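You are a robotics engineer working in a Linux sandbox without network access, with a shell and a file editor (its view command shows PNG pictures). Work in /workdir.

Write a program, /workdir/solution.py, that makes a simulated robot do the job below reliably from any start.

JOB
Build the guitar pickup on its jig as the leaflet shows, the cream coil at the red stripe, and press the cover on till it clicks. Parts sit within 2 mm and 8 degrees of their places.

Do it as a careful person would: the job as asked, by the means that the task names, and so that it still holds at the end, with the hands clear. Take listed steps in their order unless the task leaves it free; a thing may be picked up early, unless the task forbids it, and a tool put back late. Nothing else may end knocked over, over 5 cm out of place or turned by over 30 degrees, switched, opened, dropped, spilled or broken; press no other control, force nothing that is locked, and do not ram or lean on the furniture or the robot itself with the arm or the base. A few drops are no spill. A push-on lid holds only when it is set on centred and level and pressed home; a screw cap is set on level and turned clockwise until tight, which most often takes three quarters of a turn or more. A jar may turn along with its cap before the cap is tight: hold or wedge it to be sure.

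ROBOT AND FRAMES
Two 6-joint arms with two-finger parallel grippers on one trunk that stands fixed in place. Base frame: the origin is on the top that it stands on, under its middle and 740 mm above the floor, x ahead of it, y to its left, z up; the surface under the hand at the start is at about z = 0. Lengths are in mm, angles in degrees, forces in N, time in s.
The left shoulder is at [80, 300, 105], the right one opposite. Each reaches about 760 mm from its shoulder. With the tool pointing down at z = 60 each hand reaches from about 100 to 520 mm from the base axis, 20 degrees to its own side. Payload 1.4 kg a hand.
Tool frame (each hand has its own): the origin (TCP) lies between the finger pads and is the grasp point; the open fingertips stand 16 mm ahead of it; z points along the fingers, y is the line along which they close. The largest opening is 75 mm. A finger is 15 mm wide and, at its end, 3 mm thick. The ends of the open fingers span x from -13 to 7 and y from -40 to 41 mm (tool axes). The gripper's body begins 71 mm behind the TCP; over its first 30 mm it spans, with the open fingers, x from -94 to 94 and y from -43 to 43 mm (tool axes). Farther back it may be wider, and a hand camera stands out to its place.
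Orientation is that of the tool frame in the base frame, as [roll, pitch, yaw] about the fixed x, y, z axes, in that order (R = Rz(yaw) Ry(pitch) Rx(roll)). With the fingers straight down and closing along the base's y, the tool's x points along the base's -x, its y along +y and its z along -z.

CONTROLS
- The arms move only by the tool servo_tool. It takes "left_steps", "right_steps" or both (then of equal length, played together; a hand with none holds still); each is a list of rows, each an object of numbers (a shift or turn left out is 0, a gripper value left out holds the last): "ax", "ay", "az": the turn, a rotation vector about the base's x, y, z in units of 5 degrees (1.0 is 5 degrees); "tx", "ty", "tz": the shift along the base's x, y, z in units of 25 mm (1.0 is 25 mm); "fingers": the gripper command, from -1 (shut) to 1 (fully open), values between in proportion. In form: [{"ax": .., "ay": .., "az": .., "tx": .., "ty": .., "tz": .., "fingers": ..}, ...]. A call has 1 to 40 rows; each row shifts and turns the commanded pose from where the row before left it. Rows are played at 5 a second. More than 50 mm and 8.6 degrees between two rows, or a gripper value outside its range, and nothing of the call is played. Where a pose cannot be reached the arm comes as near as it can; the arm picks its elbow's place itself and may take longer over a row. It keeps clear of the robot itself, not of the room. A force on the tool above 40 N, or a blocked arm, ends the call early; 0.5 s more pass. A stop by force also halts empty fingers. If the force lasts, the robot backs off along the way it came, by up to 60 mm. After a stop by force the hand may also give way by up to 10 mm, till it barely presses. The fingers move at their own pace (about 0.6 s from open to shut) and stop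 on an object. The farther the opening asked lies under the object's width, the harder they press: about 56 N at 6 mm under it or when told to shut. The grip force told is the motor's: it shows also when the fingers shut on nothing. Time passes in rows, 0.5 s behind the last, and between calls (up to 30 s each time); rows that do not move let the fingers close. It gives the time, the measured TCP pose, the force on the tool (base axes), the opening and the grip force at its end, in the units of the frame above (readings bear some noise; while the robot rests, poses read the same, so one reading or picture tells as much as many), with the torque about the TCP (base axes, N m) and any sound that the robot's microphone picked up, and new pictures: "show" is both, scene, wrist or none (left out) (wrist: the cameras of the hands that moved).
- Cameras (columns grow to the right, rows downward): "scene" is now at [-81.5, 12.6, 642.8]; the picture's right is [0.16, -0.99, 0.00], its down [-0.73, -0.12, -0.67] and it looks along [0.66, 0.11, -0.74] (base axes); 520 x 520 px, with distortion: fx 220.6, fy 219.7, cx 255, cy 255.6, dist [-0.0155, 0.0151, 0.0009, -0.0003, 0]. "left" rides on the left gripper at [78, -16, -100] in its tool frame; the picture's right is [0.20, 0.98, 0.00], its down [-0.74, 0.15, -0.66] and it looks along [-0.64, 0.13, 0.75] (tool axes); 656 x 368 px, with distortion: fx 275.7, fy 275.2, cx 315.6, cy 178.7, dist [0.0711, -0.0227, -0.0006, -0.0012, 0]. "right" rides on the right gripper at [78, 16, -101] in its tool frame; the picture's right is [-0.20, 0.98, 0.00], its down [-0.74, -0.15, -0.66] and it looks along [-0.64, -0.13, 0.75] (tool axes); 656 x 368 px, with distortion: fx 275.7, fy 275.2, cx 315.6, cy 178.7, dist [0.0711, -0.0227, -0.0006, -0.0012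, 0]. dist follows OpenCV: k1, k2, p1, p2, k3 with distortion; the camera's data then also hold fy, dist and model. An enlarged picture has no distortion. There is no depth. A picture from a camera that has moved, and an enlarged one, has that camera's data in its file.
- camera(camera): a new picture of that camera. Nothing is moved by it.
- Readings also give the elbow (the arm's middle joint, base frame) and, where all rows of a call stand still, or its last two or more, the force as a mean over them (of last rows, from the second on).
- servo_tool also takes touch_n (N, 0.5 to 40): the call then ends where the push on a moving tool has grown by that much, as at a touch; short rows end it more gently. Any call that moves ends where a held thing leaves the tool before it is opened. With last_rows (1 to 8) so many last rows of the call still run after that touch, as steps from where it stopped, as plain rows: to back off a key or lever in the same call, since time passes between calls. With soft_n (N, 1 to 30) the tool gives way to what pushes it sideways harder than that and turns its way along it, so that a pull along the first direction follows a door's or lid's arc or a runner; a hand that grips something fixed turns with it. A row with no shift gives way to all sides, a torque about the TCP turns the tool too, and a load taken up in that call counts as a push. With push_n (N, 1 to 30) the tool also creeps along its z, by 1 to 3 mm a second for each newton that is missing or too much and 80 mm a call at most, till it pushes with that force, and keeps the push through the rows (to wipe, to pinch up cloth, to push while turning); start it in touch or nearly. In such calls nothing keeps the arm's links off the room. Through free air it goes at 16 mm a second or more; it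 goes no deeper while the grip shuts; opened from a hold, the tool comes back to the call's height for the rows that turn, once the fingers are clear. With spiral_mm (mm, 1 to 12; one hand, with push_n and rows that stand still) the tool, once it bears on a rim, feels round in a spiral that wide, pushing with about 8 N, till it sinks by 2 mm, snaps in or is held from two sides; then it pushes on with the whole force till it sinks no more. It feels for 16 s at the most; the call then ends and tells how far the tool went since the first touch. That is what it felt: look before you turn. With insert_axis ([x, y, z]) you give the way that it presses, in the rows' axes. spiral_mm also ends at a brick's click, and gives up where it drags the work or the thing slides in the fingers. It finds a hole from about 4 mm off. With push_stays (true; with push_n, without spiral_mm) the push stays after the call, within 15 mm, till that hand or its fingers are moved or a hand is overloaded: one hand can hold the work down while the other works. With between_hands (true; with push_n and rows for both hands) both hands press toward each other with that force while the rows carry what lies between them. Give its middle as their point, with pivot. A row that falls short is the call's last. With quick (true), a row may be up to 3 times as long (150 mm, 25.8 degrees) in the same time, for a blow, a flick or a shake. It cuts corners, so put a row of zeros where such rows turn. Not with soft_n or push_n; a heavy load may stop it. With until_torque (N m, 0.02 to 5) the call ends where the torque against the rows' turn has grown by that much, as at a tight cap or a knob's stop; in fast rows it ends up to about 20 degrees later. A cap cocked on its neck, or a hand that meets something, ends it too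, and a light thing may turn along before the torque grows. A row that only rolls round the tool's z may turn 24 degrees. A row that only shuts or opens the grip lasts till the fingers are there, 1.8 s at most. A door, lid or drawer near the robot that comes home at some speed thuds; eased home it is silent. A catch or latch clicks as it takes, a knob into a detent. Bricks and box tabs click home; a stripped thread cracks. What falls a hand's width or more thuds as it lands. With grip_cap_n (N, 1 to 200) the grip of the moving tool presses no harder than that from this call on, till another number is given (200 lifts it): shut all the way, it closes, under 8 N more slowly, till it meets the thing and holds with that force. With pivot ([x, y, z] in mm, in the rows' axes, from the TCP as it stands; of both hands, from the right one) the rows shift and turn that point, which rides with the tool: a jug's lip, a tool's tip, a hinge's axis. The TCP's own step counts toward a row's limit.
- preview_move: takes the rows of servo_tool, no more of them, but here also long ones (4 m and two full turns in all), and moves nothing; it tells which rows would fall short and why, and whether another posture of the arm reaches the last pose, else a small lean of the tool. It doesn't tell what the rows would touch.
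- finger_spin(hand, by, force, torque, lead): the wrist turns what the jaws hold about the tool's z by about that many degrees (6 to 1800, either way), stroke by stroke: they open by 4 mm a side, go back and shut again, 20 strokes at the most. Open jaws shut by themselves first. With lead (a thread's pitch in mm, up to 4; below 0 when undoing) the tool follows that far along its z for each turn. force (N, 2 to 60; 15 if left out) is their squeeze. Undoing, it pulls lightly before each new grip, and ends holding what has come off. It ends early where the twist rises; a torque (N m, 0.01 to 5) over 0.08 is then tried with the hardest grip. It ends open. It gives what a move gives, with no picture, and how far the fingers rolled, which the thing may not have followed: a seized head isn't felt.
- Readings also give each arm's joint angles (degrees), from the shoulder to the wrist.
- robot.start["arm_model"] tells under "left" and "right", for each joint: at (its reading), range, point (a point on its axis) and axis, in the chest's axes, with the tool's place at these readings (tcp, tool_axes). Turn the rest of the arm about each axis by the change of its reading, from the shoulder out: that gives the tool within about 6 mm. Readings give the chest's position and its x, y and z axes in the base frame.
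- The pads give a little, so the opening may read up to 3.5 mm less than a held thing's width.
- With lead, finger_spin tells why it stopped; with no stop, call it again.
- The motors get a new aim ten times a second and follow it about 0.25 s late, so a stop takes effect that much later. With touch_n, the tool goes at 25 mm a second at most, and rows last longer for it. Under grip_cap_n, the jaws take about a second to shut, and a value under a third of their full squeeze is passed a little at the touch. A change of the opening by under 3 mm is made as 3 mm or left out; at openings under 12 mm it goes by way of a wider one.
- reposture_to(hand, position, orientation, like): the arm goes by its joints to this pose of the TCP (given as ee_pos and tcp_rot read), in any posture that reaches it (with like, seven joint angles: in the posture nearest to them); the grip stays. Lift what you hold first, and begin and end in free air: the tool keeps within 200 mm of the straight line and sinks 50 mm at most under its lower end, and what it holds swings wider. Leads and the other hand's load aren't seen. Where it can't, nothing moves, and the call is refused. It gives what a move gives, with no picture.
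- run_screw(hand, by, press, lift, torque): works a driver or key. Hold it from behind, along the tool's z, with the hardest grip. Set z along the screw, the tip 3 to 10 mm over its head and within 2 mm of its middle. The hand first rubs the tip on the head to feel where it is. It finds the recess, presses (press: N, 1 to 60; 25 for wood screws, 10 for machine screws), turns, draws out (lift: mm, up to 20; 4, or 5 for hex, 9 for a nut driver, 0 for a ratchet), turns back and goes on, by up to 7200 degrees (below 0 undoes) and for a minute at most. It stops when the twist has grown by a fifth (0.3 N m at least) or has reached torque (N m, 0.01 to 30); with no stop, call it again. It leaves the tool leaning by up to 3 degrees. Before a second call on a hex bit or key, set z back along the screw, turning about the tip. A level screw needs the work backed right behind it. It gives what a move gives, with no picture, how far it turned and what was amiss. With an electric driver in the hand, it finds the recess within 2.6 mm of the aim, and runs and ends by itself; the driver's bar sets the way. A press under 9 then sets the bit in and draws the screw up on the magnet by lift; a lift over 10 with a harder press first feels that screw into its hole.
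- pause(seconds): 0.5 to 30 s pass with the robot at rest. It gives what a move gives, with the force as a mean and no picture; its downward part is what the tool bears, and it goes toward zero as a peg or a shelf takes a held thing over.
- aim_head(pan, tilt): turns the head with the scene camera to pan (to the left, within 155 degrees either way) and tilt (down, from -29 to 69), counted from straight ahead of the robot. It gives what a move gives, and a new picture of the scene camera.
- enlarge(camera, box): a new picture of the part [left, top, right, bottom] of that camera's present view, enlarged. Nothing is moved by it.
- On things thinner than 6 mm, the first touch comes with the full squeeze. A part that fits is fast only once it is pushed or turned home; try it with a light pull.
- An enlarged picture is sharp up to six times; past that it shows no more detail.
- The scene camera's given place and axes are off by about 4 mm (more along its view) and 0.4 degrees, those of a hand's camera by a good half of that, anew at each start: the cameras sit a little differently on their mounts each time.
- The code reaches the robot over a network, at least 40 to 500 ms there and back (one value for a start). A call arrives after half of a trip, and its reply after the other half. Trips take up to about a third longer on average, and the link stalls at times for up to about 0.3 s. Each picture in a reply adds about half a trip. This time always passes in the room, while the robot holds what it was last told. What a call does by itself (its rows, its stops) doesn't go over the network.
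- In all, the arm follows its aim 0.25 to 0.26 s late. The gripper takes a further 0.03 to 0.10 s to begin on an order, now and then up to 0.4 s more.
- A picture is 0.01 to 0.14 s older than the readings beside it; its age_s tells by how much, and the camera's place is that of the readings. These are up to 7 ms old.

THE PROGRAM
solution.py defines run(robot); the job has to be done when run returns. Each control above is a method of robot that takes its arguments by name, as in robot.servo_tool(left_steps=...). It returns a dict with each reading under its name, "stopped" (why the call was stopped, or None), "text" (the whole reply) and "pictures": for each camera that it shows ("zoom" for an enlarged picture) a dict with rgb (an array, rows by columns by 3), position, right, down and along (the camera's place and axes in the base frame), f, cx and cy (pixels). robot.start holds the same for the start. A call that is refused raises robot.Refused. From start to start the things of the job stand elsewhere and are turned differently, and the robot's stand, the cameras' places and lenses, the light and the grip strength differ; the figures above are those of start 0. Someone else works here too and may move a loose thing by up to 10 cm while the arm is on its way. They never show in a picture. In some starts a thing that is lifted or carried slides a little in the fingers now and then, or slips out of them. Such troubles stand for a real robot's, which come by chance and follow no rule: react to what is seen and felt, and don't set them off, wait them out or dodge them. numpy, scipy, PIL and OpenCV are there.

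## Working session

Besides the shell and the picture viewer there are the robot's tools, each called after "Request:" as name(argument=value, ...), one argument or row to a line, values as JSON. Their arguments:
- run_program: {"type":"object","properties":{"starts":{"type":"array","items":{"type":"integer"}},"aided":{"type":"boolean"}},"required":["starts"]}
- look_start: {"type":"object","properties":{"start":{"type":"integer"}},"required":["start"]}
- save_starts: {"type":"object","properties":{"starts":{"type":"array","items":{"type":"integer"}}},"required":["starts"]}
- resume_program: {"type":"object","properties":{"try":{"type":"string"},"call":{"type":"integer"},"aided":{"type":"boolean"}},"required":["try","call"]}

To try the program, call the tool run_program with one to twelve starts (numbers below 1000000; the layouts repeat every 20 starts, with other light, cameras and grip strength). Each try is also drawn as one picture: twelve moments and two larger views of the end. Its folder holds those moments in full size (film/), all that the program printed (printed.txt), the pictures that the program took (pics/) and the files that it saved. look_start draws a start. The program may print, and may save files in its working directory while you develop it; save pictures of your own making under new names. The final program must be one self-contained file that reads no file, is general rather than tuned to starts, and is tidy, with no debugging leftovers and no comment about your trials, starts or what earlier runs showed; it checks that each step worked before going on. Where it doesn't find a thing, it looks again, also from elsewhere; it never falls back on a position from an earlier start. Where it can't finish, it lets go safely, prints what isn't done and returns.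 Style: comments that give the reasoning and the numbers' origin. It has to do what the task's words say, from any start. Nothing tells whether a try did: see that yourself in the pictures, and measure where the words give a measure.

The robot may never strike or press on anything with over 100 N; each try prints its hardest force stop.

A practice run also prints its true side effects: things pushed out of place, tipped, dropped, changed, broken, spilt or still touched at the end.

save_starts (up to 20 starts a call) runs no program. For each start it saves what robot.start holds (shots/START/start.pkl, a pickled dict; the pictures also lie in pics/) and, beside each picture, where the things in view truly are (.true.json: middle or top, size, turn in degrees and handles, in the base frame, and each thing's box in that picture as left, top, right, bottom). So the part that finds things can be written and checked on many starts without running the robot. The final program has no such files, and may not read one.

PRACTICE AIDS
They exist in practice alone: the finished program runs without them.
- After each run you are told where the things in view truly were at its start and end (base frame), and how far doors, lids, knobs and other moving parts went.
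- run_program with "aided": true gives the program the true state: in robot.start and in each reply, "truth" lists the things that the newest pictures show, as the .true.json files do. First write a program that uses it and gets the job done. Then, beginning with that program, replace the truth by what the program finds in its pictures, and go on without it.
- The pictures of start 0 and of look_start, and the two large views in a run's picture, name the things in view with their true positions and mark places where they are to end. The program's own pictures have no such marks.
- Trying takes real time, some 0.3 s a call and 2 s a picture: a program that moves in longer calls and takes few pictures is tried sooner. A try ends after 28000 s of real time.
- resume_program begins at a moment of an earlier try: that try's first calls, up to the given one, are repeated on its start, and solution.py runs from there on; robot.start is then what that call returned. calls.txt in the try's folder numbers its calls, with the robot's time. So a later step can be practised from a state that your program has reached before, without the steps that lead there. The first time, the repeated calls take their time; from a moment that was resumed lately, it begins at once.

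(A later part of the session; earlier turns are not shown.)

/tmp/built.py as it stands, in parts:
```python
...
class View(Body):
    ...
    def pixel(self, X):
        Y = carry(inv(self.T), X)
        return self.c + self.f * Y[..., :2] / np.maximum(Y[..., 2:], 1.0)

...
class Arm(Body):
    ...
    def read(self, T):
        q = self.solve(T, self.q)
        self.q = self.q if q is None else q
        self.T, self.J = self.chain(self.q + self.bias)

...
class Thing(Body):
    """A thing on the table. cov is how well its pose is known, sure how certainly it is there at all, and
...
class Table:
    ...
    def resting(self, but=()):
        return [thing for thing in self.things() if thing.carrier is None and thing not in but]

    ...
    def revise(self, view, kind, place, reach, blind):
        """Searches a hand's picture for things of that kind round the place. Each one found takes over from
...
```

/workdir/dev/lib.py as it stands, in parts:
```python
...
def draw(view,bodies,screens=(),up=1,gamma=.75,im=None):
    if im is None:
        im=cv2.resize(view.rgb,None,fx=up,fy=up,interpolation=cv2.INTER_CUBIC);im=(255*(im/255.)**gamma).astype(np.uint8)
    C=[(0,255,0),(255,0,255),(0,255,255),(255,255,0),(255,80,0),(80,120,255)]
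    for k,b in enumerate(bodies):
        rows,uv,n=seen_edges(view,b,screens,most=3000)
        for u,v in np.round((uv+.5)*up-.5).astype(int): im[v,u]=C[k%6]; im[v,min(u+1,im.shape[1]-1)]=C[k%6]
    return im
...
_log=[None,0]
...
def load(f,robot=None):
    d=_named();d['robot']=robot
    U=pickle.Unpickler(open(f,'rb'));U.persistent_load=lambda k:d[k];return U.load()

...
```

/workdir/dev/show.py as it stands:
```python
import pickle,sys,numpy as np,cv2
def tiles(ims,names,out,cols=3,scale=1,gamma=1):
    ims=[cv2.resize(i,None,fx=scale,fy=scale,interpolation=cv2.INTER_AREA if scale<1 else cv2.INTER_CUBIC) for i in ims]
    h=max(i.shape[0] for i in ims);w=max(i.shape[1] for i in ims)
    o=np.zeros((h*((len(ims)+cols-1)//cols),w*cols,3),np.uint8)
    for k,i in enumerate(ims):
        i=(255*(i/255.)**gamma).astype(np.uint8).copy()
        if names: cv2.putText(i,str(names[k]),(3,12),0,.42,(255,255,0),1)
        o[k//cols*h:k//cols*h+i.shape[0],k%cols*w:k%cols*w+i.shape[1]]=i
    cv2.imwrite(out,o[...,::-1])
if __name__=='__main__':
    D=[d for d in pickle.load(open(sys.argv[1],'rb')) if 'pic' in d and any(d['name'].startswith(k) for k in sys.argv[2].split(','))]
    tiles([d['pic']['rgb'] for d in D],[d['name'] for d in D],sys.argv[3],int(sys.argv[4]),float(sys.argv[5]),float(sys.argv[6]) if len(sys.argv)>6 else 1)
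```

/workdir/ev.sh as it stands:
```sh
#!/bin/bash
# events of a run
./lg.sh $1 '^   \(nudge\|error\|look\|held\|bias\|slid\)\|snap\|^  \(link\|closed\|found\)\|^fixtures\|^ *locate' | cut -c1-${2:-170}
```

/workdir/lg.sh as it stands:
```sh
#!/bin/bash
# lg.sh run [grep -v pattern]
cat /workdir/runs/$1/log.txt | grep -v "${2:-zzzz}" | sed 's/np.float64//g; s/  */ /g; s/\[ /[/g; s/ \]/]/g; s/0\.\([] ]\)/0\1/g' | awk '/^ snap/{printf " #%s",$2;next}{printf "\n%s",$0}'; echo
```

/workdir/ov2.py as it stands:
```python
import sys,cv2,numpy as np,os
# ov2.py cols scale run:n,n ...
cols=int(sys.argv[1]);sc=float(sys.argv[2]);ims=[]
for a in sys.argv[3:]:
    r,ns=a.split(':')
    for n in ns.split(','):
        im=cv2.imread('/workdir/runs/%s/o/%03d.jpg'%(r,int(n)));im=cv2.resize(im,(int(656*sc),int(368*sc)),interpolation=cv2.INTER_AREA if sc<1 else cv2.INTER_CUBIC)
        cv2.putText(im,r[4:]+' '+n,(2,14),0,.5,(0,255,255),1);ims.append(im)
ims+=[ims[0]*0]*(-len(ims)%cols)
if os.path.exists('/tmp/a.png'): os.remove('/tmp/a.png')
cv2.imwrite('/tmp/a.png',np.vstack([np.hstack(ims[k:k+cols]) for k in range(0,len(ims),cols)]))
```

```bash
cd /workdir; ./ev.sh 034_start5 170 | cut -c1-220 | grep -v '^SEARCH\|^SWEEP.*\[\]$\|^FOLDED' | sed -n 130,170p; ./lg.sh 034_start5 'xxx' | awk '/== 16 gold pole try 0/,/== 16 gold pole try 2/' | cut -c1-190
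```

```text
 PLACED [0.03 -0.06 -0.01 0.18 0.12 -0] 0.74
 filling 0.38 1.51 0.37
== 17 gold pole try 0 call 717 t 1135.9 cpu 238
MAP co 0.76
SWEEP [47.74 -421.15 15.] [('silver', array([78.43, -387.47, 9.]), (0.55))]
MAP co 0.76 pos0.44 pos0.44 pos0.41
== 17 gold pole try 1 call 834 t 1340.4 cpu 290
== 17 gold pole try 2 call 834 t 1340.4 cpu 300
grip pole [57.98 -426.03 9.] [-0 -0 1.] True right cost 0.6 4.76 11.76 tool [0.71 -0.71 -0 0.1 0.1 -0.99]
 revised False [0 0 0 0 0 0] []
== 17 gold pole try 3 call 837 t 1369.4 cpu 302
SWEEP [47.74 -421.15 15.] [('silver', array([78.74, -387.09, 9.01]), (0.51))]
END ['gold pole', 'cover'] 1558.6 cpu 336 MB 461
== 16 gold pole try 0 call 500 t 791.0 cpu 167
grip pole [183.04 -408.7 21.] [0 0 1.] True right cost 0.0 4.76 11.76 tool [0.87 0.5 0 0 0 -1.]
 look 0 dbias [-1.4 -0.44 0.05 1.35 0.82 -0.88] pole_board 0.68/197 cover 0.70/210 sd [0.35 0.56 0.65]
 bias right [-47. -29. 133. 61. 88. 10] [1.44 -1.5 1.2 0.11 3.68 3.54] #235
 look 280 dbias [0.23 0 -0.82 1.47 0.49 0.48] pole_board 0.58/178 sd [0.37 0.4 0.41] #236
 revised True [0.08 -0.45 0 -0.03 0.04 0.48] [('gold', (0.55), np.float32(1.27))] #237
 error [-1.13 11.68 2.46 -0.62 0.56] h 55.1 miss 13.04
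 nudge [0 12.55 0 -1.94 -2.31 0] got [-0.67 12.72 0.06 -2.24 -2.26 -0.18]
 error [0.98 2.2 -0.68 -0.53 1.02] h 22.9 miss 2.72
 nudge [0 3.47 0 -0.9 -0.69 0] got [0.04 3.69 0.17 -1.37 -0.86 -0.02]
 error [-0.97 0.17 -1.15 0.2 0.97] h 12.5 miss 1.19
 look 280 dbias [-1.75 -0.58 0.79 -0.46 -1.31 -1.52] pole_board 0.69/159 pole 0.67/67 sd [0.15 0.29 0.41] #238
 error [1.33 0.7 -1.55 1.67 1.19] h 10.9 miss 1.77
 nudge [0 -0.98 0 0 0 0] got [-0.03 -1.21 0.07 0.05 -0.04 0.06]
 error [0.57 1.43 -1.3 1.94 1.27] h 13.7 miss 1.82
 look 280 dbias [-0.6 -0.38 0.49 -0.6 -0.78 -1.16] pole_board 0.77/167 pole 0.76/66 sd [0.12 0.25 0.35] #239
 error [0.01 2.43 -1.29 3.26 0.71] h 13.0 miss 2.72
 nudge [3.03 0 0 0.28 2.82 2.27] got [3.05 0.09 0.03 0.14 2.81 2.19]
 error [-0.27 0.38 0.51 1.16 -0.12] h 12.0 miss 0.52
 look 280 dbias [-0.06 -0.21 0.24 -0.31 -0.29 -0.21] pole_board 0.79/161 pole 0.78/64 sd [0.11 0.23 0.31] #240
 error [-0.76 0.79 0.66 1.76 -0.31] h 11.8 miss 1.22
 nudge [0 -0.57 0 0.43 0 0] got [0.12 -0.26 0.12 0.45 -0.01 0.15]
 error [0.54 -1.25 0.33 1.46 -0.28] h 12.2 miss 1.51
 look 280 dbias [-0.16 -0.12 0.12 -0.15 -0.13 -0.19] pole_board 0.79/166 pole 0.81/64 sd [0.1 0.22 0.3] #241
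 error [0.42 -0.29 0.42 1.79 -0.33] h 12.2 miss 0.74
 nudge [0 4.49 0 -1.42 0 0] got [-0.06 4.5 0.04 -1.81 -0.09 -0.04]
 look 280 dbias [0.08 0.07 0.04 -0.05 0.04 0.1] pole_board 0.77/137 pole 0.75/62 sd [0.1 0.2 0.3] #242
 error [-0.89 1.01 0.83 2.26 -0.25] h -0.8 miss 0.54
 closed 3.5 4.76
 look 200 dbias [0.01 -0.02 0.01 -0.03 0.01 0] pole_board 0.74/90 pole 0.71/20 sd [0.09 0.23 0.34] #243
 link [1.22 0.08 -0.84 -0.22 1.7 0.27] 0.71
 held [0.05 -0.04 0.04 0.24 0.01 -0] 0.77 24
 look 0 dbias [3.87 1.83 -1.17 -1.02 1.35 3.54] jig 0.84/161 pole_board 0.76/41 coil_board 0.85/356 bobbin 0.83/145 baseplate 0.67/97 bobbin 0.78/269 sd [0.18 0.14 0.16]
 bias right [43. 2. 109. 62. 88. -3.] [3.05 -0.89 0.9 -1.03 3.06 4.59] #244
 error [5.72 -19.89 -1.25 2.85 -0.01] h 32.9 miss 54.45
 nudge [-4.52 0 0 2.1 -1.08 -0.81] got [-4.43 0.3 -0.09 2.05 -1.07 -0.85]
 error [0.74 -0.85 -0.24 0.52 -0] h 32.4 miss 2.97
 nudge [0 2.67 0 0 0.33 0] got [0.02 2.41 -0.03 0 0.37 0.01]
 error [-0.13 -0.08 0.03 0.76 -0] h 22.6 miss 0.40
 held [0.05 -0.05 0.03 0.22 0.45 -0.01] 0.79 24
 look 200 dbias [0.13 -0.05 0.1 -0.05 -0.13 -0.02] jig 0.77/127 bobbin 0.80/144 baseplate 0.74/91 sd [0.2 0.16 0.18] #245
 error [1.2 -0.17 0.17 0.34 0] h 22.2 miss 3.20
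 nudge [0 0 0 -0.16 0.27 0] got [0.13 0.02 -0.12 -0.32 0.51 -0]
 error [-1.14 -0.73 0.29 0.96 0] h 22.5 miss 3.58
 held [0.04 -0.07 0 0.18 0.35 -0] 0.76 24
 look 200 dbias [-0.11 -0.08 0.08 -0.02 -0.02 -0.04] jig 0.76/127 bobbin 0.80/144 baseplate 0.77/90 sd [0.2 0.17 0.17] #246
 error [-1.01 -0.13 0.1 1.01 -0] h 22.1 miss 2.67
 nudge [0 0 0 0.17 -0.17 0] got [-0.23 0.03 -0.1 0.5 -0.32 -0.06]
 error [0.48 1.15 0.24 0.38 0] h 22.5 miss 3.28
 held [0.04 -0.03 0.01 0.07 0.41 -0] 0.69 24
 look 200 dbias [0.14 -0.03 0.04 -0.03 -0.01 -0.01] jig 0.78/125 bobbin 0.78/143 baseplate 0.75/90 sd [0.2 0.17 0.17] #247
 error [1.35 0.43 0.1 0.32 -0] h 22.3 miss 3.73
 nudge [0 0 0 -0.27 0.17 0] got [-0.05 0.02 -0.07 -0.23 0.01 -0.03]
 error [0.09 -0.35 -0.08 0.53 -0] h 22.4 miss 0.96
 held [0.03 -0.01 0.02 -0.06 0.27 -0] 0.58 25
 look 200 dbias [-0.02 -0.02 0.07 -0.03 -0.03 -0.01] jig 0.78/124 bobbin 0.80/145 baseplate 0.72/89 sd [0.2 0.16 0.17] #248
 error [0.55 -0.28 -0.2 0.52 -0] h 22.3 miss 1.63
 nudge [0 0 0 -0.05 0.17 0] got [0.04 0.01 0.01 -0.1 0.27 -0.03]
 error [-0.26 -0.01 -0.08 0.78 -0] h 22.2 miss 0.68
 held [0.05 -0.05 0.02 0.11 0.4 -0] 0.85 24
 look 200 dbias [-0.11 -0.03 0.03 -0.05 0 -0.05] jig 0.77/124 bobbin 0.82/142 baseplate 0.74/86 sd [0.21 0.17 0.17] #249
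 error [-0.28 0.22 0.1 0.78 -0] h 22.3 miss 0.93
 nudge [0 2.44 0 0 0 0] got [-0 1.89 -0.07 0.05 0.07 0]
 nudge [0 0.7 0 0 0 0] got [-0.09 0.02 0.03 -0.04 0 0.01]
 nudge [0 0.65 0 0 0 0] got [0.07 0.41 -0.4 0.39 -0.07 -0.03]
 nudge [0 0.66 0 0 0 0] got [0.09 0.1 -0.08 0.07 0.01 -0.01]
 nudge [0 0.64 0 0 0 0] got [-0.05 0.32 -0.29 0.27 0.02 0.05]
 nudge [0 0.62 0 0 0 0] got [0.1 0.35 -0.34 0.3 0.02 -0]
 held [-0 -0.01 -0.01 -0.03 -0.02 0] 0.75 13
 look 200 dbias [-0.1 -0.03 -0.06 0.07 -0.03 0.11] jig 0.80/125 bobbin 0.75/135 baseplate 0.73/85 sd [0.19 0.16 0.18] #250
 error [0.42 0.62 1.16 -0.53 0.01] h 14.8 miss 1.27
 nudge [0 -5.24 0 0 0 0] got [-0.09 -5.03 0.04 -0.12 -0.05 -0.06]
 look 200 dbias [0.14 -0.06 0.07 -0.05 0.06 -0.07] jig 0.78/126 bobbin 0.78/152 baseplate 0.72/85 sd [0.24 0.2 0.18] #251
 locate [0.01 -0.04 -0.22 0.14 0.02 0] 0.53
 locate [0.06 -0.05 3.03 0.16 0.18 -0] 0.33
 locate [0 -0.03 4.77 0.09 -0 -0] 0.42
 locate [-0.01 0.04 7.59 -0.13 -0.03 -0.01] 0.26
 locate [0 -0 10.04 0.04 0.04 -0] 0.22
 locate [-0.01 0.03 12.58 -0.06 -0.03 -0] 0.19 #252
 PLACED [0.01 -0.04 -0.22 0.14 0.02 0] 0.53
 COVERED [(array([5.48, 4.78, 10.32]), (-0.0012413491407068185), (0.6398070502729207), 'gold')]
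== 16 gold pole try 1 call 540 t 848.2 cpu 174
grip pole [256.73 -126.8 53.07] [-0 1. -0] True left cost 4.2 4.76 11.76 tool [-0.68 0.73 -0 -0.42 -0.39 -0.82]
 look 0 dbias [-0.34 -0.62 0.59 -0.86 -0.25 -0.39] jig 0.66/159 pole_board 0.86/45 coil_board 0.91/189 baseplate 0.78/75 bobbin 0.89/187 bobbin 0.65/249 sd [0.46 0.29 0.3]
 bias left [44. 46. 53. 83. 57. 83.] [-0.2 -3.64 7.07 -4.05 -1.37 1.77] #253
 look 280 dbias [-0.06 -0.08 -0.08 0.08 0.02 0.03] jig 0.69/164 pole_board 0.71/11 coil_board 0.64/2 sd [0.51 0.36 0.42] #254
 error [-24.59 -24.23 -4.11 -4.13 0.76] h 54.0 miss 38.36
 nudge [4.29 0 8.24 -9.74 -0.68 4.37] got [4.36 -0.45 8.33 -9.85 -0.41 4.49]
 error [1.88 -1.73 -1.37 -1.42 1.42] h 21.8 miss 2.92
 nudge [0 1.74 0 -0.64 0.11 0.47] got [-0.03 1.66 -0.19 -0.62 0.04 0.41]
 error [-0.57 0.44 -1.04 -1.06 1.05] h 10.1 miss 0.95
 look 280 dbias [0.16 0.29 -0.48 -0.01 0.32 0.16] jig 0.72/133 pole 0.69/58 sd [0.29 0.25 0.33] #255
 error [-1.2 2.32 -1.04 -0.74 1.14] h 9.3 miss 2.95
 nudge [0 -0.69 0 0 0 0] got [-0.04 -0.1 0.05 0.07 0.1 -0.03]
 error [-1.39 1.73 -1.13 -0.69 1.13] h 9.6 miss 2.52
 look 280 dbias [0.09 0 -0.01 -0.04 0.14 0.11] jig 0.73/133 pole 0.70/58 sd [0.29 0.26 0.32] #256
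 error [-1.12 2.43 -1.17 -0.64 1.1] h 9.4 miss 3.02
 nudge [0 0 0 0.74 0.36 0] got [0.04 -0.16 0.26 0.5 0.21 0.11]
 error [0.52 0.36 -1.76 -0.89 1.05] h 9.0 miss 0.87
 look 280 dbias [-0.01 0.06 -0.12 0.05 0.03 0.02] jig 0.76/130 pole 0.71/58 sd [0.28 0.27 0.31] #257
 error [0.23 0.57 -1.73 -0.97 1.12] h 9.1 miss 0.87
 nudge [0 1.14 0 0 0 0] got [0.03 1.15 0.24 -0.16 -0.08 0.14]
 look 280 dbias [-0.09 -0.03 0.09 -0.12 0.04 0.02] jig 0.76/124 pole 0.71/58 sd [0.24 0.24 0.29] #258
 error [0.26 0.61 -1.7 -1.06 0.93] h -0.5 miss 0.33
 closed 3.0 4.76
 look 200 dbias [-0.06 0 0.13 -0.09 -0.19 -0.07] jig 0.73/112 pole 0.88/21 sd [0.24 0.25 0.29] #259
 link [-0.06 -0.03 -0.29 1.91 -0 1.2] 0.88
 held [0 -0.01 0.01 0.04 -0.06 -0.06] 0.69 21
 slid? [-0.06 -0.04 0.06 0.13 -1.95 -0.19] 0.67 20
 look 0 dbias [0.58 1.1 -1.37 0.51 0.48 -0.13] pole_board 0.62/358 bobbin 0.31/152 cover 0.73/262 sd [0.61 1. 0.4]
 bias left [64. 8. 116. -4. 83. -7.] [0.41 -2.29 5.22 -3.66 -0.52 1.9] #260
 error [1.04 5.31 0.25 -0.33 0] h 57.6 miss 14.24
 nudge [0 3.16 0 1.56 0.99 0] got [0.07 3.27 -0.07 1.36 0.93 -0.22]
 error [0.19 1.03 -0.75 -0.02 -0] h 27.3 miss 2.77
 nudge [0 0.61 0 0.29 0.19 0] got [0.09 0.54 -0.1 0.55 0.34 0.05]
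 error [0.38 -0.14 -1.1 -0.02 -0] h 21.9 miss 1.06
 held [-0.01 -0.05 0 0.12 -0.11 -0.17] 0.75 21
 look 200 dbias [0 -0.12 -0.12 0.11 0.02 -0.04] pole_board 0.51/32 bobbin 0.33/143 baseplate 0.33/37 sd [0.41 0.67 0.19] #261
 error [0.19 -0.05 -0.86 -0.17 -0] h 23.2 miss 0.52
 nudge [0 1.38 0 0 0 0] got [-0.01 1.09 -0.1 0.12 0.06 -0.03]
 nudge [0 0.36 0 0 0 0] got [0.03 0.06 -0.02 -0.05 0.12 0.02]
 nudge [0 0.34 0 0 0 0] got [-0.09 0.18 -0.06 -0.31 -0.18 -0.08]
 nudge [-0 0.34 0 0 0 0] got [-0.17 0.3 0.02 -0.73 -0 0.03]
 nudge [0 0.31 0 0 0 0] got [0.02 0.13 0.04 -0.38 -0.05 -0.13]
 nudge [0 0.3 0 0 0 0] got [0.14 0.11 -0.09 -0.13 0.1 0.1]
 held [-0 -0.02 0 0.05 -0.02 -0.08] 0.45 2
 slid? [-0.07 -0.05 -0 0.13 -0.57 -0.19] 0.56 2
 look 200 dbias [0.41 -0.41 -0.11 0.18 -0.19 -0.17] pole_board 0.34/50 bobbin 0.48/114 baseplate 0.38/37 sd [0.34 0.53 0.14] #262
 error [0.37 5.4 -0.63 0.11 -0] h 18.1 miss 5.41
NOT IN
 nudge [0 -0.58 0 0 0 0] got [0.09 -0.1 -0.1 0.25 0.1 -0.04]
 error [-17.11 46.49 -0.18 0.42 -0] h 17.5 miss 130.35
 nudge [0 -1.14 0 0 0 0] got [0.1 -1.27 0.08 0.47 0.05 0.01]
 error [-15.67 45.2 -0.43 0.33 -0] h 26.1 miss 125.88
 nudge [0 -9.57 11.23 -1.38 1.5 1.46] got [-0.21 -10.06 11.62 -1.3 1.31 1.57]
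 error [0.14 -2.42 -0.27 -0.18 -0] h 22.2 miss 6.38
 held [-0 0.01 -0.01 -0.02 0.01 0.02] 0.05 20
 slid? [2.39 0.1 1.34 -0.22 3.41 0.31] 0.67 24
 SLID
 POOR jig 0.24/52 pole_board 0.35/152 bobbin 0.31/106 baseplate 0.30/97
 look 200 dbias [0.2 0.2 -0.49 0.59 0.68 -1.5] jig 0.07/33 pole_board 0.56/156 bobbin 0.55/113 baseplate 0.28/90 sd [0.43 0.62 0.2] #263
 error [-2.01 -2.94 -4.1 0.59 -0.02] h 19.1 miss 9.37
 nudge [0 -1.07 0 0 0 0] got [0.01 -0.93 -0.12 0.21 -0.08 -0.06]
 error [-1.64 -2.87 -4.19 0.55 -0.02] h 26.5 miss 8.70
 nudge [0 -0.84 3.49 -6.15 -0.38 2.33] got [0.11 -1.12 3.82 -6.03 -0.19 2.22]
 error [1.19 -2.23 -0.88 -0.06 -0] h 29.6 miss 6.64
 nudge [0 1.4 0 -0.92 0 0] got [-0.04 1.49 -0.11 -0.48 0.08 0.05]
 error [-0.11 -0.83 -0.68 0.03 -0] h 20.7 miss 2.20
 held [0.02 0.03 -0 -0.06 0.03 0.09] 0.63 24
 look 200 dbias [-0.01 0.15 -0.07 -0.02 -0.03 -0.27] jig 0.18/27 pole_board 0.55/118 bobbin 0.55/88 baseplate 0.31/96 sd [0.44 0.59 0.16] #264
 error [-0.75 -0.94 -0.73 0.3 -0] h 20.1 miss 3.17
 nudge [0 0 0 -0.21 -0.27 0] got [-0.03 0.05 -0.09 0.03 -0.29 -0.06]
 error [-0.05 -0.3 -0.7 0.2 -0] h 20.4 miss 0.80
 held [0.04 0.04 0.02 -0.07 0.05 0.1] 0.57 24
 look 200 dbias [-0.01 0.09 0 -0.14 -0.01 -0.25] jig 0.43/25 pole_board 0.57/127 bobbin 0.54/88 baseplate 0.30/94 sd [0.41 0.53 0.14] #265
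 error [-0.1 0.12 -0.68 0.4 -0] h 20.1 miss 0.41
 nudge [0 0.99 0 0 0 0] got [0.17 0.84 0.02 -0.25 0.09 0.02]
 nudge [0 0.3 0 0 0 0] got [-0.17 0.08 -0.08 0.01 -0.14 -0.09]
 nudge [0 0.3 0 0 0 0] got [-0.08 0.02 -0.02 -0.01 0.11 0.01]
 nudge [0 0.3 0 0 0 0] got [0.18 0.32 -0.02 -0.3 -0.02 -0.01]
 held [0 0.01 -0 -0.02 0.01 0.03] 0.23 2
 slid? [1.83 0.05 0.92 -0.06 2.26 0.08] 0.74 5
 SLID
 look 200 dbias [-0.11 -0.06 -0.34 0.53 -0.14 -0.35] jig 0.27/43 pole_board 0.49/100 bobbin 0.69/88 baseplate 0.38/102 sd [0.37 0.54 0.13] #266
 error [-0.69 1.37 -3.22 -0.23 -0.02] h 12.3 miss 3.23
 nudge [0 -3.08 0 0 0 0] got [-0.12 -3.43 0.03 -0.03 -0.03 0.02]
 look 200 dbias [0.05 0.12 -0.3 0.24 -0.21 0.19] jig 0.37/86 pole_board 0.45/130 bobbin 0.62/134 baseplate 0.41/102 sd [0.23 0.35 0.14] #267
 locate [0.01 0 0.08 -0.01 0.03 -0] 0.11
 locate [-0.01 -0 2.34 -0 -0.01 0] 0.22
 locate [-0.02 -0.01 5.03 0.03 -0.05 0] 0.35
 locate [-0.02 -0.01 7.79 0.01 -0.01 -0] 0.45
 locate [-0.03 -0.01 9.97 0.01 -0.02 -0] 0.46
 locate [-0.03 -0.02 12.53 -0.01 0.02 -0] 0.5 #268
 PLACED [-0.03 -0.02 12.53 -0.01 0.02 -0] 0.5
TROUBLE the part is not to be seen in its place call 586
== 16 gold pole try 2 call 586 t 925.0 cpu 185
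```

```bash
cd /workdir; python3 ov2.py 3 0.8 034_start5:249,250,251,259,260,261,262,263,268
```

```text
(no output)
```

View /tmp/a.png

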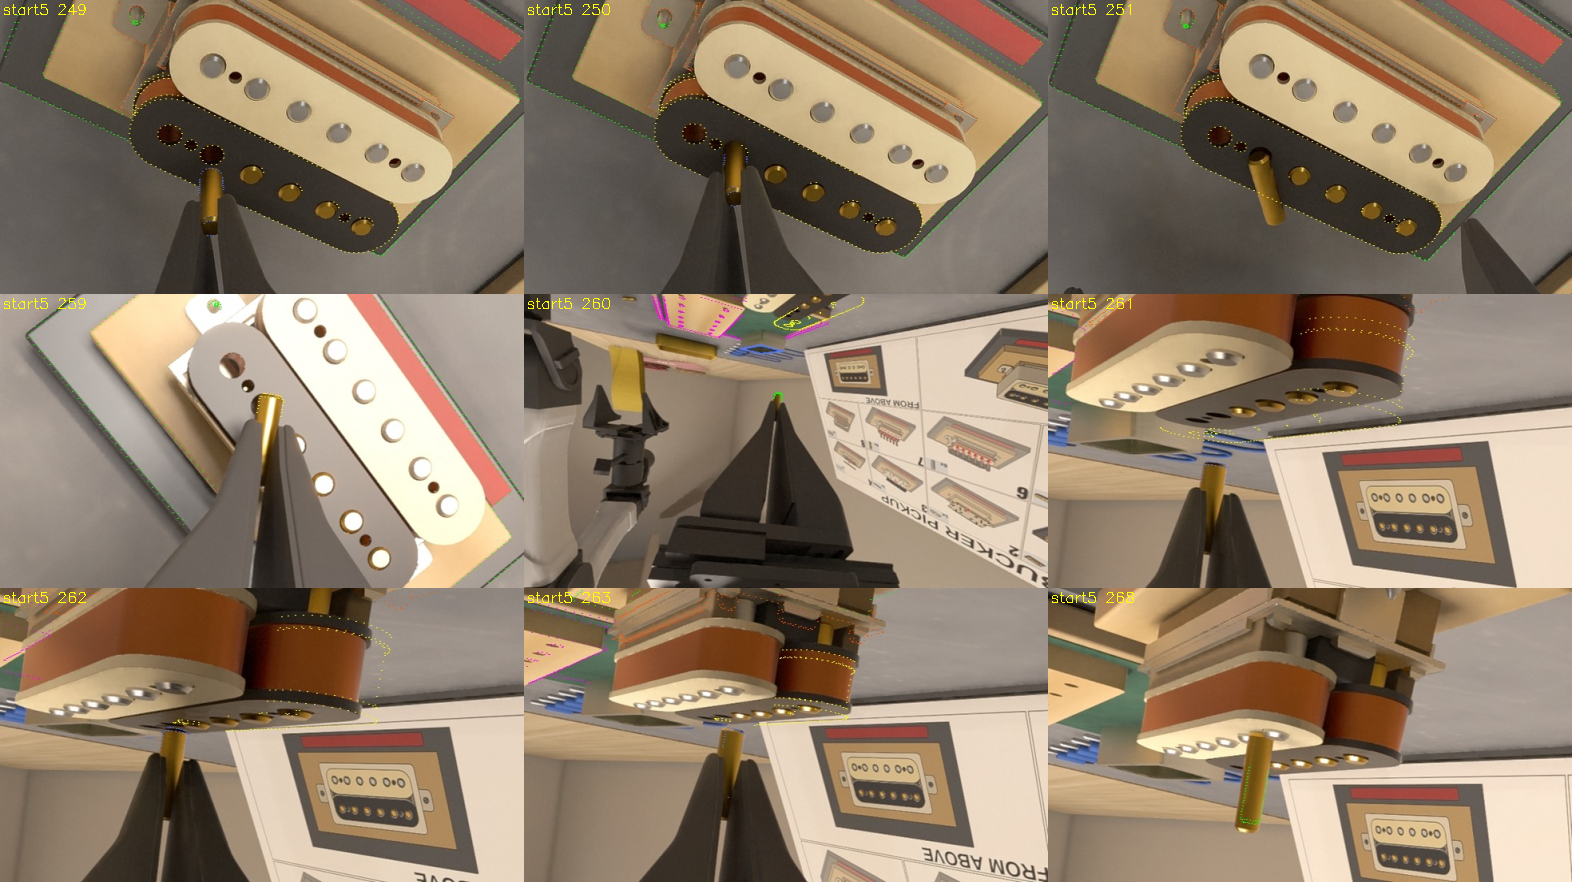

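```bash
cd /workdir; ./lg.sh 034_start5 'nudge\|error' | awk '/== 16 gold pole try 2/,/== 16 gold pole try 4/' | cut -c1-190;  ./lg.sh 034_start5 'nudge\|error' | awk '/== 16 gold pole try 8/,/SEARCH 3 /' | cut -c1-190
```

```text
== 16 gold pole try 2 call 586 t 925.0 cpu 185
fixtures jig 0.79/184 pole_board 0.88/447 coil_board 0.82/364 [0 -0 -4.43 0.09 -0.01 -0]
MAP co 0.76 pos0.35 #269
 look 0 dbias [-0.09 0.06 -0.02 -0.09 -0.2 0.07] jig 0.67/170 pole_board 0.80/68 coil_board 0.92/190 bobbin 0.76/167 baseplate 0.77/98 bobbin 0.81/268 sd [0.22 0.14 0.19]
 bias right [38. 8. 104. 69. 87. -5.] [3.03 -1.13 1.21 -1.28 2.7 4.56] #270
 look 200 dbias [-0.01 0.02 -0 -0.01 0.01 -0.07] jig 0.76/170 pole_board 0.00/1 coil_board 0.83/65 bobbin 0.78/205 baseplate 0.80/92 sd [0.23 0.15 0.24] #271
 locate [-0.01 -0.01 -0.07 0.02 -0.02 0] 0.59
 locate [-0.09 -0.04 0.83 0.12 -0.28 0.01] 0.5
 locate [0.01 0.02 5.33 -0.05 0.05 0] 0.2
 locate [-0.01 0.01 7.41 -0.01 -0.02 0] 0.19
 locate [0.03 0.02 10.64 0.01 0.12 0] 0.17
 locate [-0.02 -0 12.21 0.04 -0.03 0] 0.16 #272
 PLACED [-0.01 -0.01 -0.07 0.02 -0.02 0] 0.59
 filling 1.06 0.45 0.07
 locate [-0 -0.02 -0.07 0.06 -0.02 0] 0.56
 locate [-0.07 -0.06 1.09 0.18 -0.21 0.01] 0.43
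 locate [0 -0 5.02 -0.02 -0 -0] 0.23
 locate [0.02 0 7.76 -0.04 0.05 -0] 0.18
 locate [0.05 -0 10.72 0 0.13 -0] 0.18
 locate [-0.02 -0.01 12.07 0.02 -0.07 -0] 0.19 #273
 PLACED [-0 -0.02 -0.07 0.06 -0.02 0] 0.56
 filling 1.05 0.54 0.09
NO GRIP; inspecting [165.22 -233.38 14.38]
 look 0 dbias [0.88 -1.31 0.03 0.92 -0.52 0.67] jig 0.78/157 pole_board 0.87/368 coil_board 0.89/93 baseplate 0.76/60 bobbin 0.74/221 bobbin 0.76/43 sd [0.17 0.2 0.2]
 bias right [22. -23. 130 74. 87. 20] [3.9 -2.42 1.25 -0.36 2.19 5.16] #274
 look 280 dbias [-0.02 -0.19 0.08 0.04 -0.04 -0.04] jig 0.52/65 pole_board 0.84/250 sd [0.31 0.2 0.29] #275
 revised False [0 0 0 0 0 0] [] #276
== 16 gold pole try 3 call 604 t 953.4 cpu 195
SEARCH 0 35
fixtures jig 0.79/184 pole_board 0.88/447 coil_board 0.82/364 [0 -0 -4.45 0.09 -0.01 -0]
MAP co 0.76 pos0.44 pos0.37 #277
grip pole [57.75 -425.68 8.99] [-0 0 1.] True right cost 0.0 4.76 11.76 tool [0.71 -0.71 -0 -0 0 -1.]
 look 0 dbias [0 0 0 0 0 -0] sd [3.63 4.34 3.03]
 bias right [-106. -22. 131. 73. 88. 27.] [3.88 -2.62 1.33 -0.32 2.15 5.12] #278
 look 280 dbias [0 0 0 0 0 0] sd [4.64 6.32 4.41] #279
 revised False [0 0 0 0 0 0] [] #280
== 16 gold pole try 4 call 619 t 973.7 cpu 203
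== 16 gold pole try 8 call 702 t 1117.5 cpu 234
fixtures jig 0.80/183 pole_board 0.88/447 coil_board 0.82/364 [0 -0 -4.44 0.09 -0.01 -0]
MAP co 0.76 #322
 look 0 dbias [0.87 1.51 -1.56 1.65 0.58 0.5] jig 0.70/171 pole_board 0.78/70 coil_board 0.89/191 bobbin 0.78/169 baseplate 0.72/91 bobbin 0.82/267 sd [0.22 0.15 0.19]
 bias right [40 8. 103. 71. 88. -4.] [3.08 -1.1 1.17 -1.34 2.63 4.52] #323
 look 200 dbias [0.01 0.1 -0.13 0.13 0.04 -0.01] jig 0.78/173 pole_board 0.61/11 coil_board 0.80/65 bobbin 0.74/180 baseplate 0.81/87 sd [0.24 0.16 0.17] #324
 locate [0.03 -0.06 -0.01 0.18 0.12 -0] 0.74
 locate [-0.08 -0.1 0.67 0.34 -0.25 0.01] 0.66
 locate [0.03 -0.01 5.38 -0 0.09 0] 0.18
 locate [0.01 -0.02 7.47 0.02 -0 0] 0.18
 locate [0.05 -0.01 10.64 -0.03 0.1 0] 0.22
 locate [-0.02 -0.03 11.98 0.04 -0.07 0] 0.2 #325
 PLACED [0.03 -0.06 -0.01 0.18 0.12 -0] 0.74
 filling 0.38 1.51 0.37
== 17 gold pole try 0 call 717 t 1135.9 cpu 238
SEARCH 0 35
fixtures jig 0.80/185 pole_board 0.88/447 coil_board 0.82/364 [0 -0 -4.45 0.09 -0.02 -0]
MAP co 0.76 #326
SEARCH 1 35
 look 0 dbias [-2.05 -1.92 1.23 0.54 -0.98 -1.86] jig 0.75/113 pole_board 0.93/394 cover 0.97/275 sd [0.21 0.17 0.14]
 bias right [-9. -7. 119. 69. 87. -4.] [1.04 -2.92 2.27 -0.66 1.69 2.65] #327
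 look 300 dbias [-0.01 -0.09 0.1 -0.06 -0.03 -0.19] pole_board 0.90/393 sd [0.14 0.14 0.1] #328
SWEEP [247.74 -321.15 15.] []
SEARCH 2 35
 look 0 dbias [-0.04 0.68 0.28 -0.46 -0.12 -0.04] pole_board 0.91/88 cover 0.96/297 sd [0.34 0.47 0.48]
 bias right [-5. 16. 96. 69. 88. -2.] [0.99 -2.34 2.66 -1.18 1.54 2.43] #329
 look 300 dbias [-0.01 0.08 0.06 -0.12 0.08 -0.03] pole_board 0.89/74 sd [0.38 0.61 0.3] #330
SWEEP [347.74 -321.15 15.] []
SEARCH 3 35
```

```bash
cd /workdir; python3 ov2.py 3 0.8 034_start5:270,271,274,323,324,327; python3 - <<'E'
import cv2
a=cv2.imread('/workdir/runs/034_start5/o/269.jpg');print(a.shape);cv2.imwrite('/tmp/b.png',a[300:950,700:1700])
E
```

```text
(910, 1960, 3)
```

View /tmp/a.png

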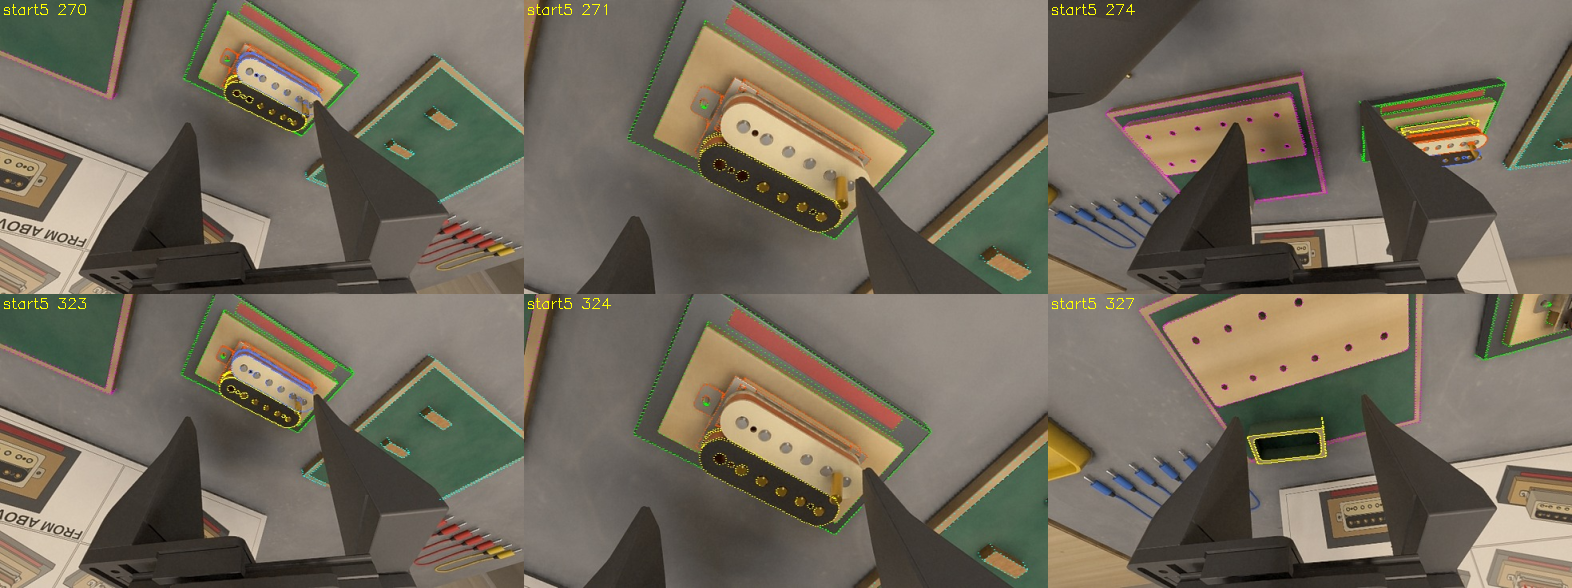

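View /tmp/b.png

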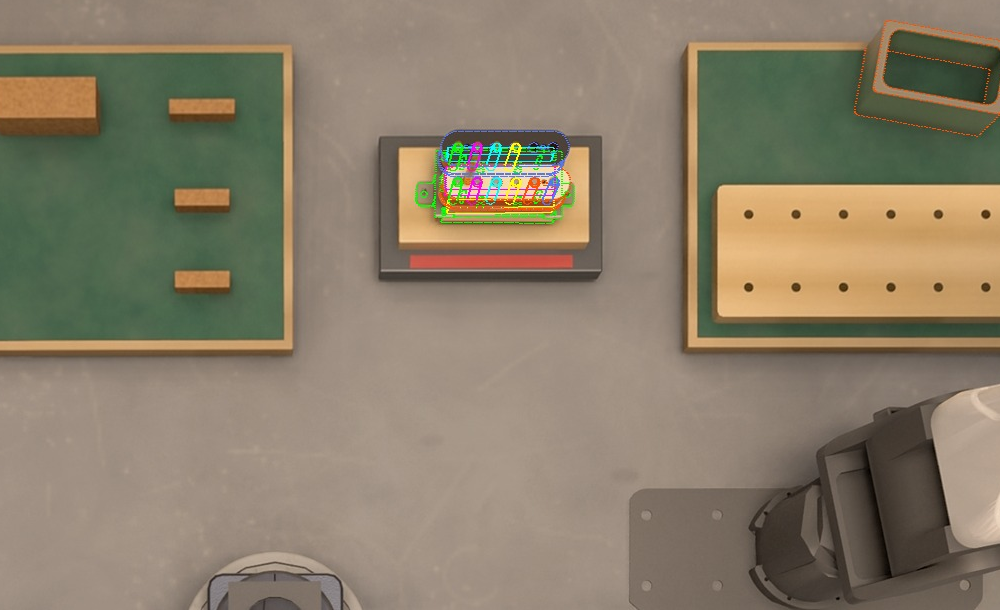

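```bash
cd /workdir; ls runs/034_start5/o/*astray*; cat > /tmp/t1.py <<'E'
import sys; sys.path.insert(0,'/workdir/dev')
import os;os.environ['NOSNAP']='1';os.environ['V']='1'
from lib import *
import lib
lib._log[0]=sys.stdout
for f in sys.argv[1:]:
    job,arm,seat=load(f)
    print(seat.T[:3,3])
    print([(p.p,p.sure,p.colour) for p in job.table.revise(job.view,seat.kind,seat.T[:3,3],50,arm.blind)])
E
python3 /tmp/t1.py runs/034_start5/o/271_astray.pkl
```

```text
runs/034_start5/o/271_astray.pkl
runs/034_start5/o/324_astray.pkl
[ 251.81 -131.73   42.67]
      [ 349.13 -140.47    9.  ] [0. 0. 1.] 0.18 0.28 0.23 True 0.27
      [ 361.07 -136.85    8.99] [-0. -0.  1.] 0.31 0.40 0.09 True 0.32
      [ 335.28 -157.28    9.  ] [-0.  0.  1.] 0.00 0.40 0.00 True 0.30
      [234.48 -99.3   60.96] [0. 0. 1.] 0.53 0.33 1.00 True 0.40
      [ 343.08 -144.26    9.01] [ 0. -0.  1.] 0.23 0.29 0.20 True 0.29
      [ 373.25 -132.09    9.02] [ 0. -0.  1.] 0.65 0.40 0.00 True 0.30
      [ 342.4  -158.71    9.  ] [0. 0. 1.] 0.98 0.40 0.00 True 0.30
      [ 347.72 -159.18    9.01] [0. 0. 1.] 0.98 0.40 0.00 True 0.30
      [256.1  -57.09  22.62] [-0.  0.  1.] 0.55 0.37 0.11 True 0.34
      [263.17 -46.55   9.  ] [-0.  0.  1.] 0.86 0.40 0.02 True 0.34
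      [ 364.43 -144.06    9.  ] [-0. -0.  1.] 0.00 0.40 0.00 True 0.30
      [ 375.62 -146.1     9.  ] [ 0. -0.  1.] 0.00 0.40 0.00 True 0.30
      [ 370.14 -149.09    9.  ] [-0. -0.  1.] 0.00 0.40 0.00 True 0.30
     streak 0.40 0.00
      [ 353.71 -152.04    2.38] [-0.  1.  0.] 0.00 0.40 0.00 True 0.25
     streak 0.40 0.00
      [ 371.8  -143.26    2.38] [-0.  1.  0.] 0.00 0.40 0.00 True 0.25
     streak 0.40 0.00
      [ 358.07 -148.74    2.38] [ 0.  1. -0.] 0.00 0.40 0.00 True 0.25
     streak 0.40 0.00
      [ 375.57 -141.13    2.38] [-0.  1.  0.] 0.00 0.40 0.00 True 0.25
     streak 0.40 0.00
      [ 382.39 -137.45    2.38] [-0.  1.  0.] 0.00 0.40 0.00 True 0.25
     streak 0.25 0.15
      [232.52 -88.87  54.28] [-0.  1. -0.] 0.36 0.25 0.71 True 0.24
     streak 0.25 0.00
      [238.5  -78.54  37.63] [-0.  1. -0.] 0.30 0.25 0.14 False 0.04
     streak 0.40 0.00
      [ 350.43 -150.71    2.38] [0. 1. 0.] 0.00 0.40 0.00 True 0.25
     streak 0.40 0.00
      [ 339.67 -151.36    2.38] [-0.  1.  0.] 0.49 0.40 0.04 True 0.28
     streak 0.40 0.00
      [ 366.59 -136.06    2.38] [-0.  1.  0.] 0.00 0.40 0.00 True 0.25
     streak 0.40 0.00
      [ 373.07 -152.56    2.38] [ 0.  1. -0.] 0.00 0.40 0.00 True 0.25
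     streak 0.40 0.00
      [ 382.21 -129.19    2.38] [-0.  1. -0.] 0.00 0.40 0.00 True 0.25
      [237.8  -92.16  59.65] [0.01 0.57 0.82] 0.39 0.15 0.86 False -0.06
      [244.33 -83.53  44.8 ] [0.05 0.52 0.85] 0.38 0.25 0.48 True 0.20
      [250.54 -74.49  30.24] [0.07 0.57 0.82] 0.48 0.45 0.42 False 0.11
      [ 328.84 -156.76    8.17] [0.09 0.63 0.77] 0.46 0.40 0.03 False 0.03
      [ 339.38 -145.35    8.6 ] [0.04 0.51 0.86] 0.18 0.17 0.20 False -0.05
      [ 360.48 -137.15    8.64] [0.25 0.44 0.86] 0.00 0.40 0.00 False 0.01
      [ 347.95 -140.89    8.69] [0.05 0.51 0.86] 0.18 0.14 0.24 False -0.06
      [ 329.35 -155.76    8.14] [0.03 0.63 0.77] 0.23 0.42 0.09 False 0.03
      [ 338.15 -158.79    8.99] [0.09 0.35 0.93] 0.00 0.40 0.00 False 0.01
      [ 370.   -132.59    8.62] [0.25 0.45 0.86] 0.00 0.40 0.00 False 0.01
      [ 342.74 -159.16    8.89] [0.12 0.38 0.92] 0.00 0.40 0.00 False 0.01
      [ 354.42 -140.03    9.09] [-0.04  0.32  0.95] 0.00 0.40 0.00 False 0.01
      [235.66 -85.78  60.32] [0.04 0.4  0.92] 0.55 0.30 0.25 False 0.05
      [247.45 -67.54  30.58] [0.06 0.42 0.91] 0.39 0.40 0.04 False 0.03
      [301.91 -12.75   8.78] [0.02 0.48 0.88] 0.33 0.16 0.84 False -0.07
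      [253.76 -69.75  30.26] [-0.02  0.56  0.83] 0.35 0.11 0.84 False -0.09
      [ 347.11 -159.44    8.75] [0.15 0.43 0.89] 0.00 0.40 0.00 False 0.01
      [ 357.35 -155.43    8.9 ] [0.03 0.42 0.91] 0.00 0.40 0.00 False 0.01
[]
```

```bash
cd /workdir; cat > /tmp/rel.py <<'E'
import re,glob,collections
# height at release vs outcome, for poles
rows=[]
for f in sorted(glob.glob('/workdir/runs/03[0-9]_*/log.txt')):
    L=open(f).read().split('\n');name=None
    for i,l in enumerate(L):
        if l.startswith('=='): name=l
        if l.startswith('  PLACED') and name and 'pole' in name:
            # last error line
            j=i
            while j>0 and not L[j].strip().startswith('error') and not L[j].startswith('=='): j-=1
            if L[j].startswith('=='): continue
            m=re.search(r'error \[(.*)\] h (\S+)',L[j]);e=[float(x) for x in m[1].split()];h=float(m[2])
            k=i+1
            while k<len(L) and not L[k].startswith('==') and not L[k].startswith('END'): k+=1
            ok=k<len(L) and L[k].startswith('==') and 'try 0' in L[k] and L[k].split()[1]!=name.split()[1]
            b=j
            while b>0 and not L[b].strip().startswith('bias'): b-=1
            rows.append((h,ok,f.split('/')[3],name[:26],e,l.strip(),L[b].strip()[:50]))
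import numpy as np
H=np.array([r[0] for r in rows]);O=np.array([r[1] for r in rows])
for a in np.arange(9,17,.5): print(a,((H>=a)&(H<a+.5)).sum(),((H>=a)&(H<a+.5)&~O).sum())
for r in rows:
    if not r[1] or r[0]>13.9: print(*r)
E
python3 /tmp/rel.py
```

```text
9.0 0 0
9.5 0 0
10.0 0 0
10.5 11 1
11.0 33 0
11.5 44 3
12.0 43 2
12.5 63 3
13.0 51 3
13.5 16 4
14.0 0 0
14.5 3 1
15.0 2 1
15.5 1 1
16.0 0 0
16.5 0 0
10.9 False 030_start8 == 14 gold pole try 0 call [0.07, -0.35, 0.25, -0.09, -0.0] PLACED [-0.02 -0.04  0.04  0.14 -0.07 -0.  ] 0.81 bias right [  63.   39.   58.   80.   91. -104.] [
12.7 False 030_start8 == 17 gold pole try 0 call [-0.09, -0.34, 1.59, 0.9, 0.0] PLACED [ 0.05  0.04 -0.1  -0.14  0.15 -0.  ] 0.8 bias right [ 60.  36.  63.  80.  89. -92.] [ 1.47 
14.6 True 031_start16 == 10 silver pole try 5 ca [0.65, -0.33, -0.3, -2.03, 0.01] PLACED [-0.01 -0.01  2.55  0.04 -0.04  0.  ] 0.4 bias right [ 17.  22. 107.  78.  42.  40.] [-0.47 
15.3 False 031_start2 == 9 silver pole try 0 cal [0.81, 1.79, 0.34, -0.15, 0.0] PLACED [ 0.01  0.   -0.04 -0.01  0.02 -0.  ] 0.45 bias right [ 71.  32.  68.  74.  90. -63.] [-1.05 
15.0 True 032_start16 == 10 silver pole try 2 ca [0.56, -0.31, -0.96, -0.25, 0.0] PLACED [-0.03 -0.07 -0.27  0.25 -0.08  0.  ] 0.77 bias right [ 13.  10. 121.  62.  37.  54.] [-0.42 
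13.8 False 033_start17 == 11 silver pole try 0 ca [0.19, 0.74, -0.63, -0.62, -0.0] PLACED [-0.02 -0.03 -0.38  0.12 -0.07  0.  ] 0.42 bias right [46. 12. 97. 72. 90.  3.] [-0.49  2.44 
13.7 False 033_start17 == 17 gold pole try 8 call [1.4, -0.78, -0.46, -1.54, 0.0] PLACED [ 0.01 -0.03 -0.19  0.14  0.05  0.  ] 0.73 bias right [ 10.  -4. 134.  45.  36.  85.] [ 0.45 
13.3 False 033_start3 == 17 gold pole try 1 call [0.4, 0.4, 1.66, -1.3, 0.0] PLACED [ 0.04 -0.05 -0.07  0.11  0.01  0.  ] 0.92 bias right [ 37. -38. 153.  -1.  86.  -2.] [-0.7  
15.6 False 033_start6 == 8 silver pole try 1 cal [-2.3, -0.73, 1.22, -0.6, -0.0] PLACED [-0.    0.01 12.65  0.    0.   -0.  ] 0.35 bias right [ 46. -47. 154.   6. 106.  10.] [-0.76 
11.8 False 033_start6 == 17 gold pole try 2 call [-0.35, -0.1, 0.46, -0.06, 0.0] PLACED [ 0.01 -0.04 -0.01  0.1  -0.03  0.  ] 0.77 bias right [ 44. -45. 153.   7. 115.  17.] [-0.92 
13.4 False 034_start2 == 13 gold pole try 0 call [0.18, 0.46, 0.03, 0.93, 0.0] PLACED [ 0.03  0.03 -0.1  -0.08  0.12  0.  ] 0.68 bias right [ 70.  32.  69.  74.  90. -94.] [-1.23 
12.7 False 034_start4 == 16 gold pole try 0 call [0.22, -0.39, -0.83, -1.09, -0.0] PLACED [ 0.11 -0.01 -0.11  0.03  0.37 -0.  ] 0.82 bias right [ 56.  30.  71.  72.  89. -47.] [-1.39 
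14.8 False 034_start5 == 16 gold pole try 0 call [0.42, 0.62, 1.16, -0.53, 0.01] PLACED [ 0.01 -0.04 -0.22  0.14  0.02  0.  ] 0.53 bias right [ 43.   2. 109.  62.  88.  -3.] [ 3.05 
12.3 False 034_start5 == 16 gold pole try 1 call [-0.69, 1.37, -3.22, -0.23, -0.02] PLACED [-0.03 -0.02 12.53 -0.01  0.02 -0.  ] 0.5 bias left [ 64.   8. 116.  -4.  83.  -7.] [ 0.41 -
13.1 False 034_start5 == 16 gold pole try 7 call [0.63, -0.1, -1.45, -1.16, 0.0] PLACED [ 0.05 -0.01 -0.15  0.06  0.17 -0.  ] 0.7 bias right [ -1.   8. 123.  65.  43.  46.] [ 2.67 
14.5 True 034_start6 == 11 silver pole try 3 ca [-0.99, 0.1, 0.85, -0.13, -0.0] PLACED [ 0.01 -0.03 -0.08  0.07  0.07  0.  ] 0.69 bias right [ 46. -52. 155.  11. 115.  16.] [ 0.02 
13.5 False 034_start6 == 12 gold pole try 0 call [0.17, 0.15, 0.12, 0.13, 0.0] PLACED [-0.01 -0.   -0.1   0.01 -0.04  0.  ] 0.47 bias right [35. 22. 85. 76. 89. 33.] [-0.56 -0.81 
12.1 False 034_start6 == 12 gold pole try 2 call [1.19, 1.07, -0.27, -0.21, -0.0] PLACED [ 0.03  0.01 -0.2   0.    0.08 -0.  ] 0.59 bias left [35. 32. 92. 42. 36. 98.] [ 0.68 -1.41  
12.5 False 034_start6 == 17 gold pole try 3 call [0.1, 0.02, -0.14, -0.42, -0.0] PLACED [-0.   -0.01  0.13  0.02  0.02  0.  ] 0.7 bias left [41. 52. 56. 72. 40. 86.] [ 0.57 -1.53  
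13.9 False 034_start9 == 14 gold pole try 0 call [-0.02, 0.22, 0.62, 0.1, -0.0] PLACED [ 0.02 -0.04  4.32  0.12  0.1   0.  ] 0.32 bias right [  61.   41.   55.   84.   89. -100.] [
11.9 False 034_start9 == 15 gold pole try 0 call [0.63, -0.66, -0.08, 0.27, 0.0] PLACED [ 0.03  0.03 -0.15 -0.12  0.09  0.  ] 0.93 bias right [ 61.  37.  62.  80.  89. -98.] [ 1.68 
11.7 False 034_start9 == 17 gold pole try 6 call [0.64, -0.16, 1.33, -1.48, -0.0] PLACED [ 0.02  0.03 -0.23 -0.08  0.04  0.  ] 0.62 bias left [ 15.  22. 104.  62.  42.  67.] [ 1.33 -
```

```bash
cd /workdir; cat > /tmp/t2.py <<'E'
import sys; sys.path.insert(0,'/workdir/dev')
import os;os.environ['NOSNAP']='1'
from lib import *
import lib
lib._log[0]=sys.stdout
ims=[]
for f in sys.argv[1:]:
    job,arm,seat=load(f);v=job.view
    p=Thing(POLE,at(234.48,-99.3,60.96))
    uv=v.pixel(p.p).astype(int)
    sc=[(b,.2) for b in job.table.resting()]
    for im in (draw(v,[],up=5),draw(v,[p],sc,up=5)):
        ims.append(im[5*(uv[1]-45):5*(uv[1]+45),5*(uv[0]-40):5*(uv[0]+40)])
cv2.imwrite('/tmp/a.png',np.hstack(ims)[...,::-1])
E
python3 /tmp/t2.py runs/034_start5/o/*_astray.pkl
```

```text
(no output)
```

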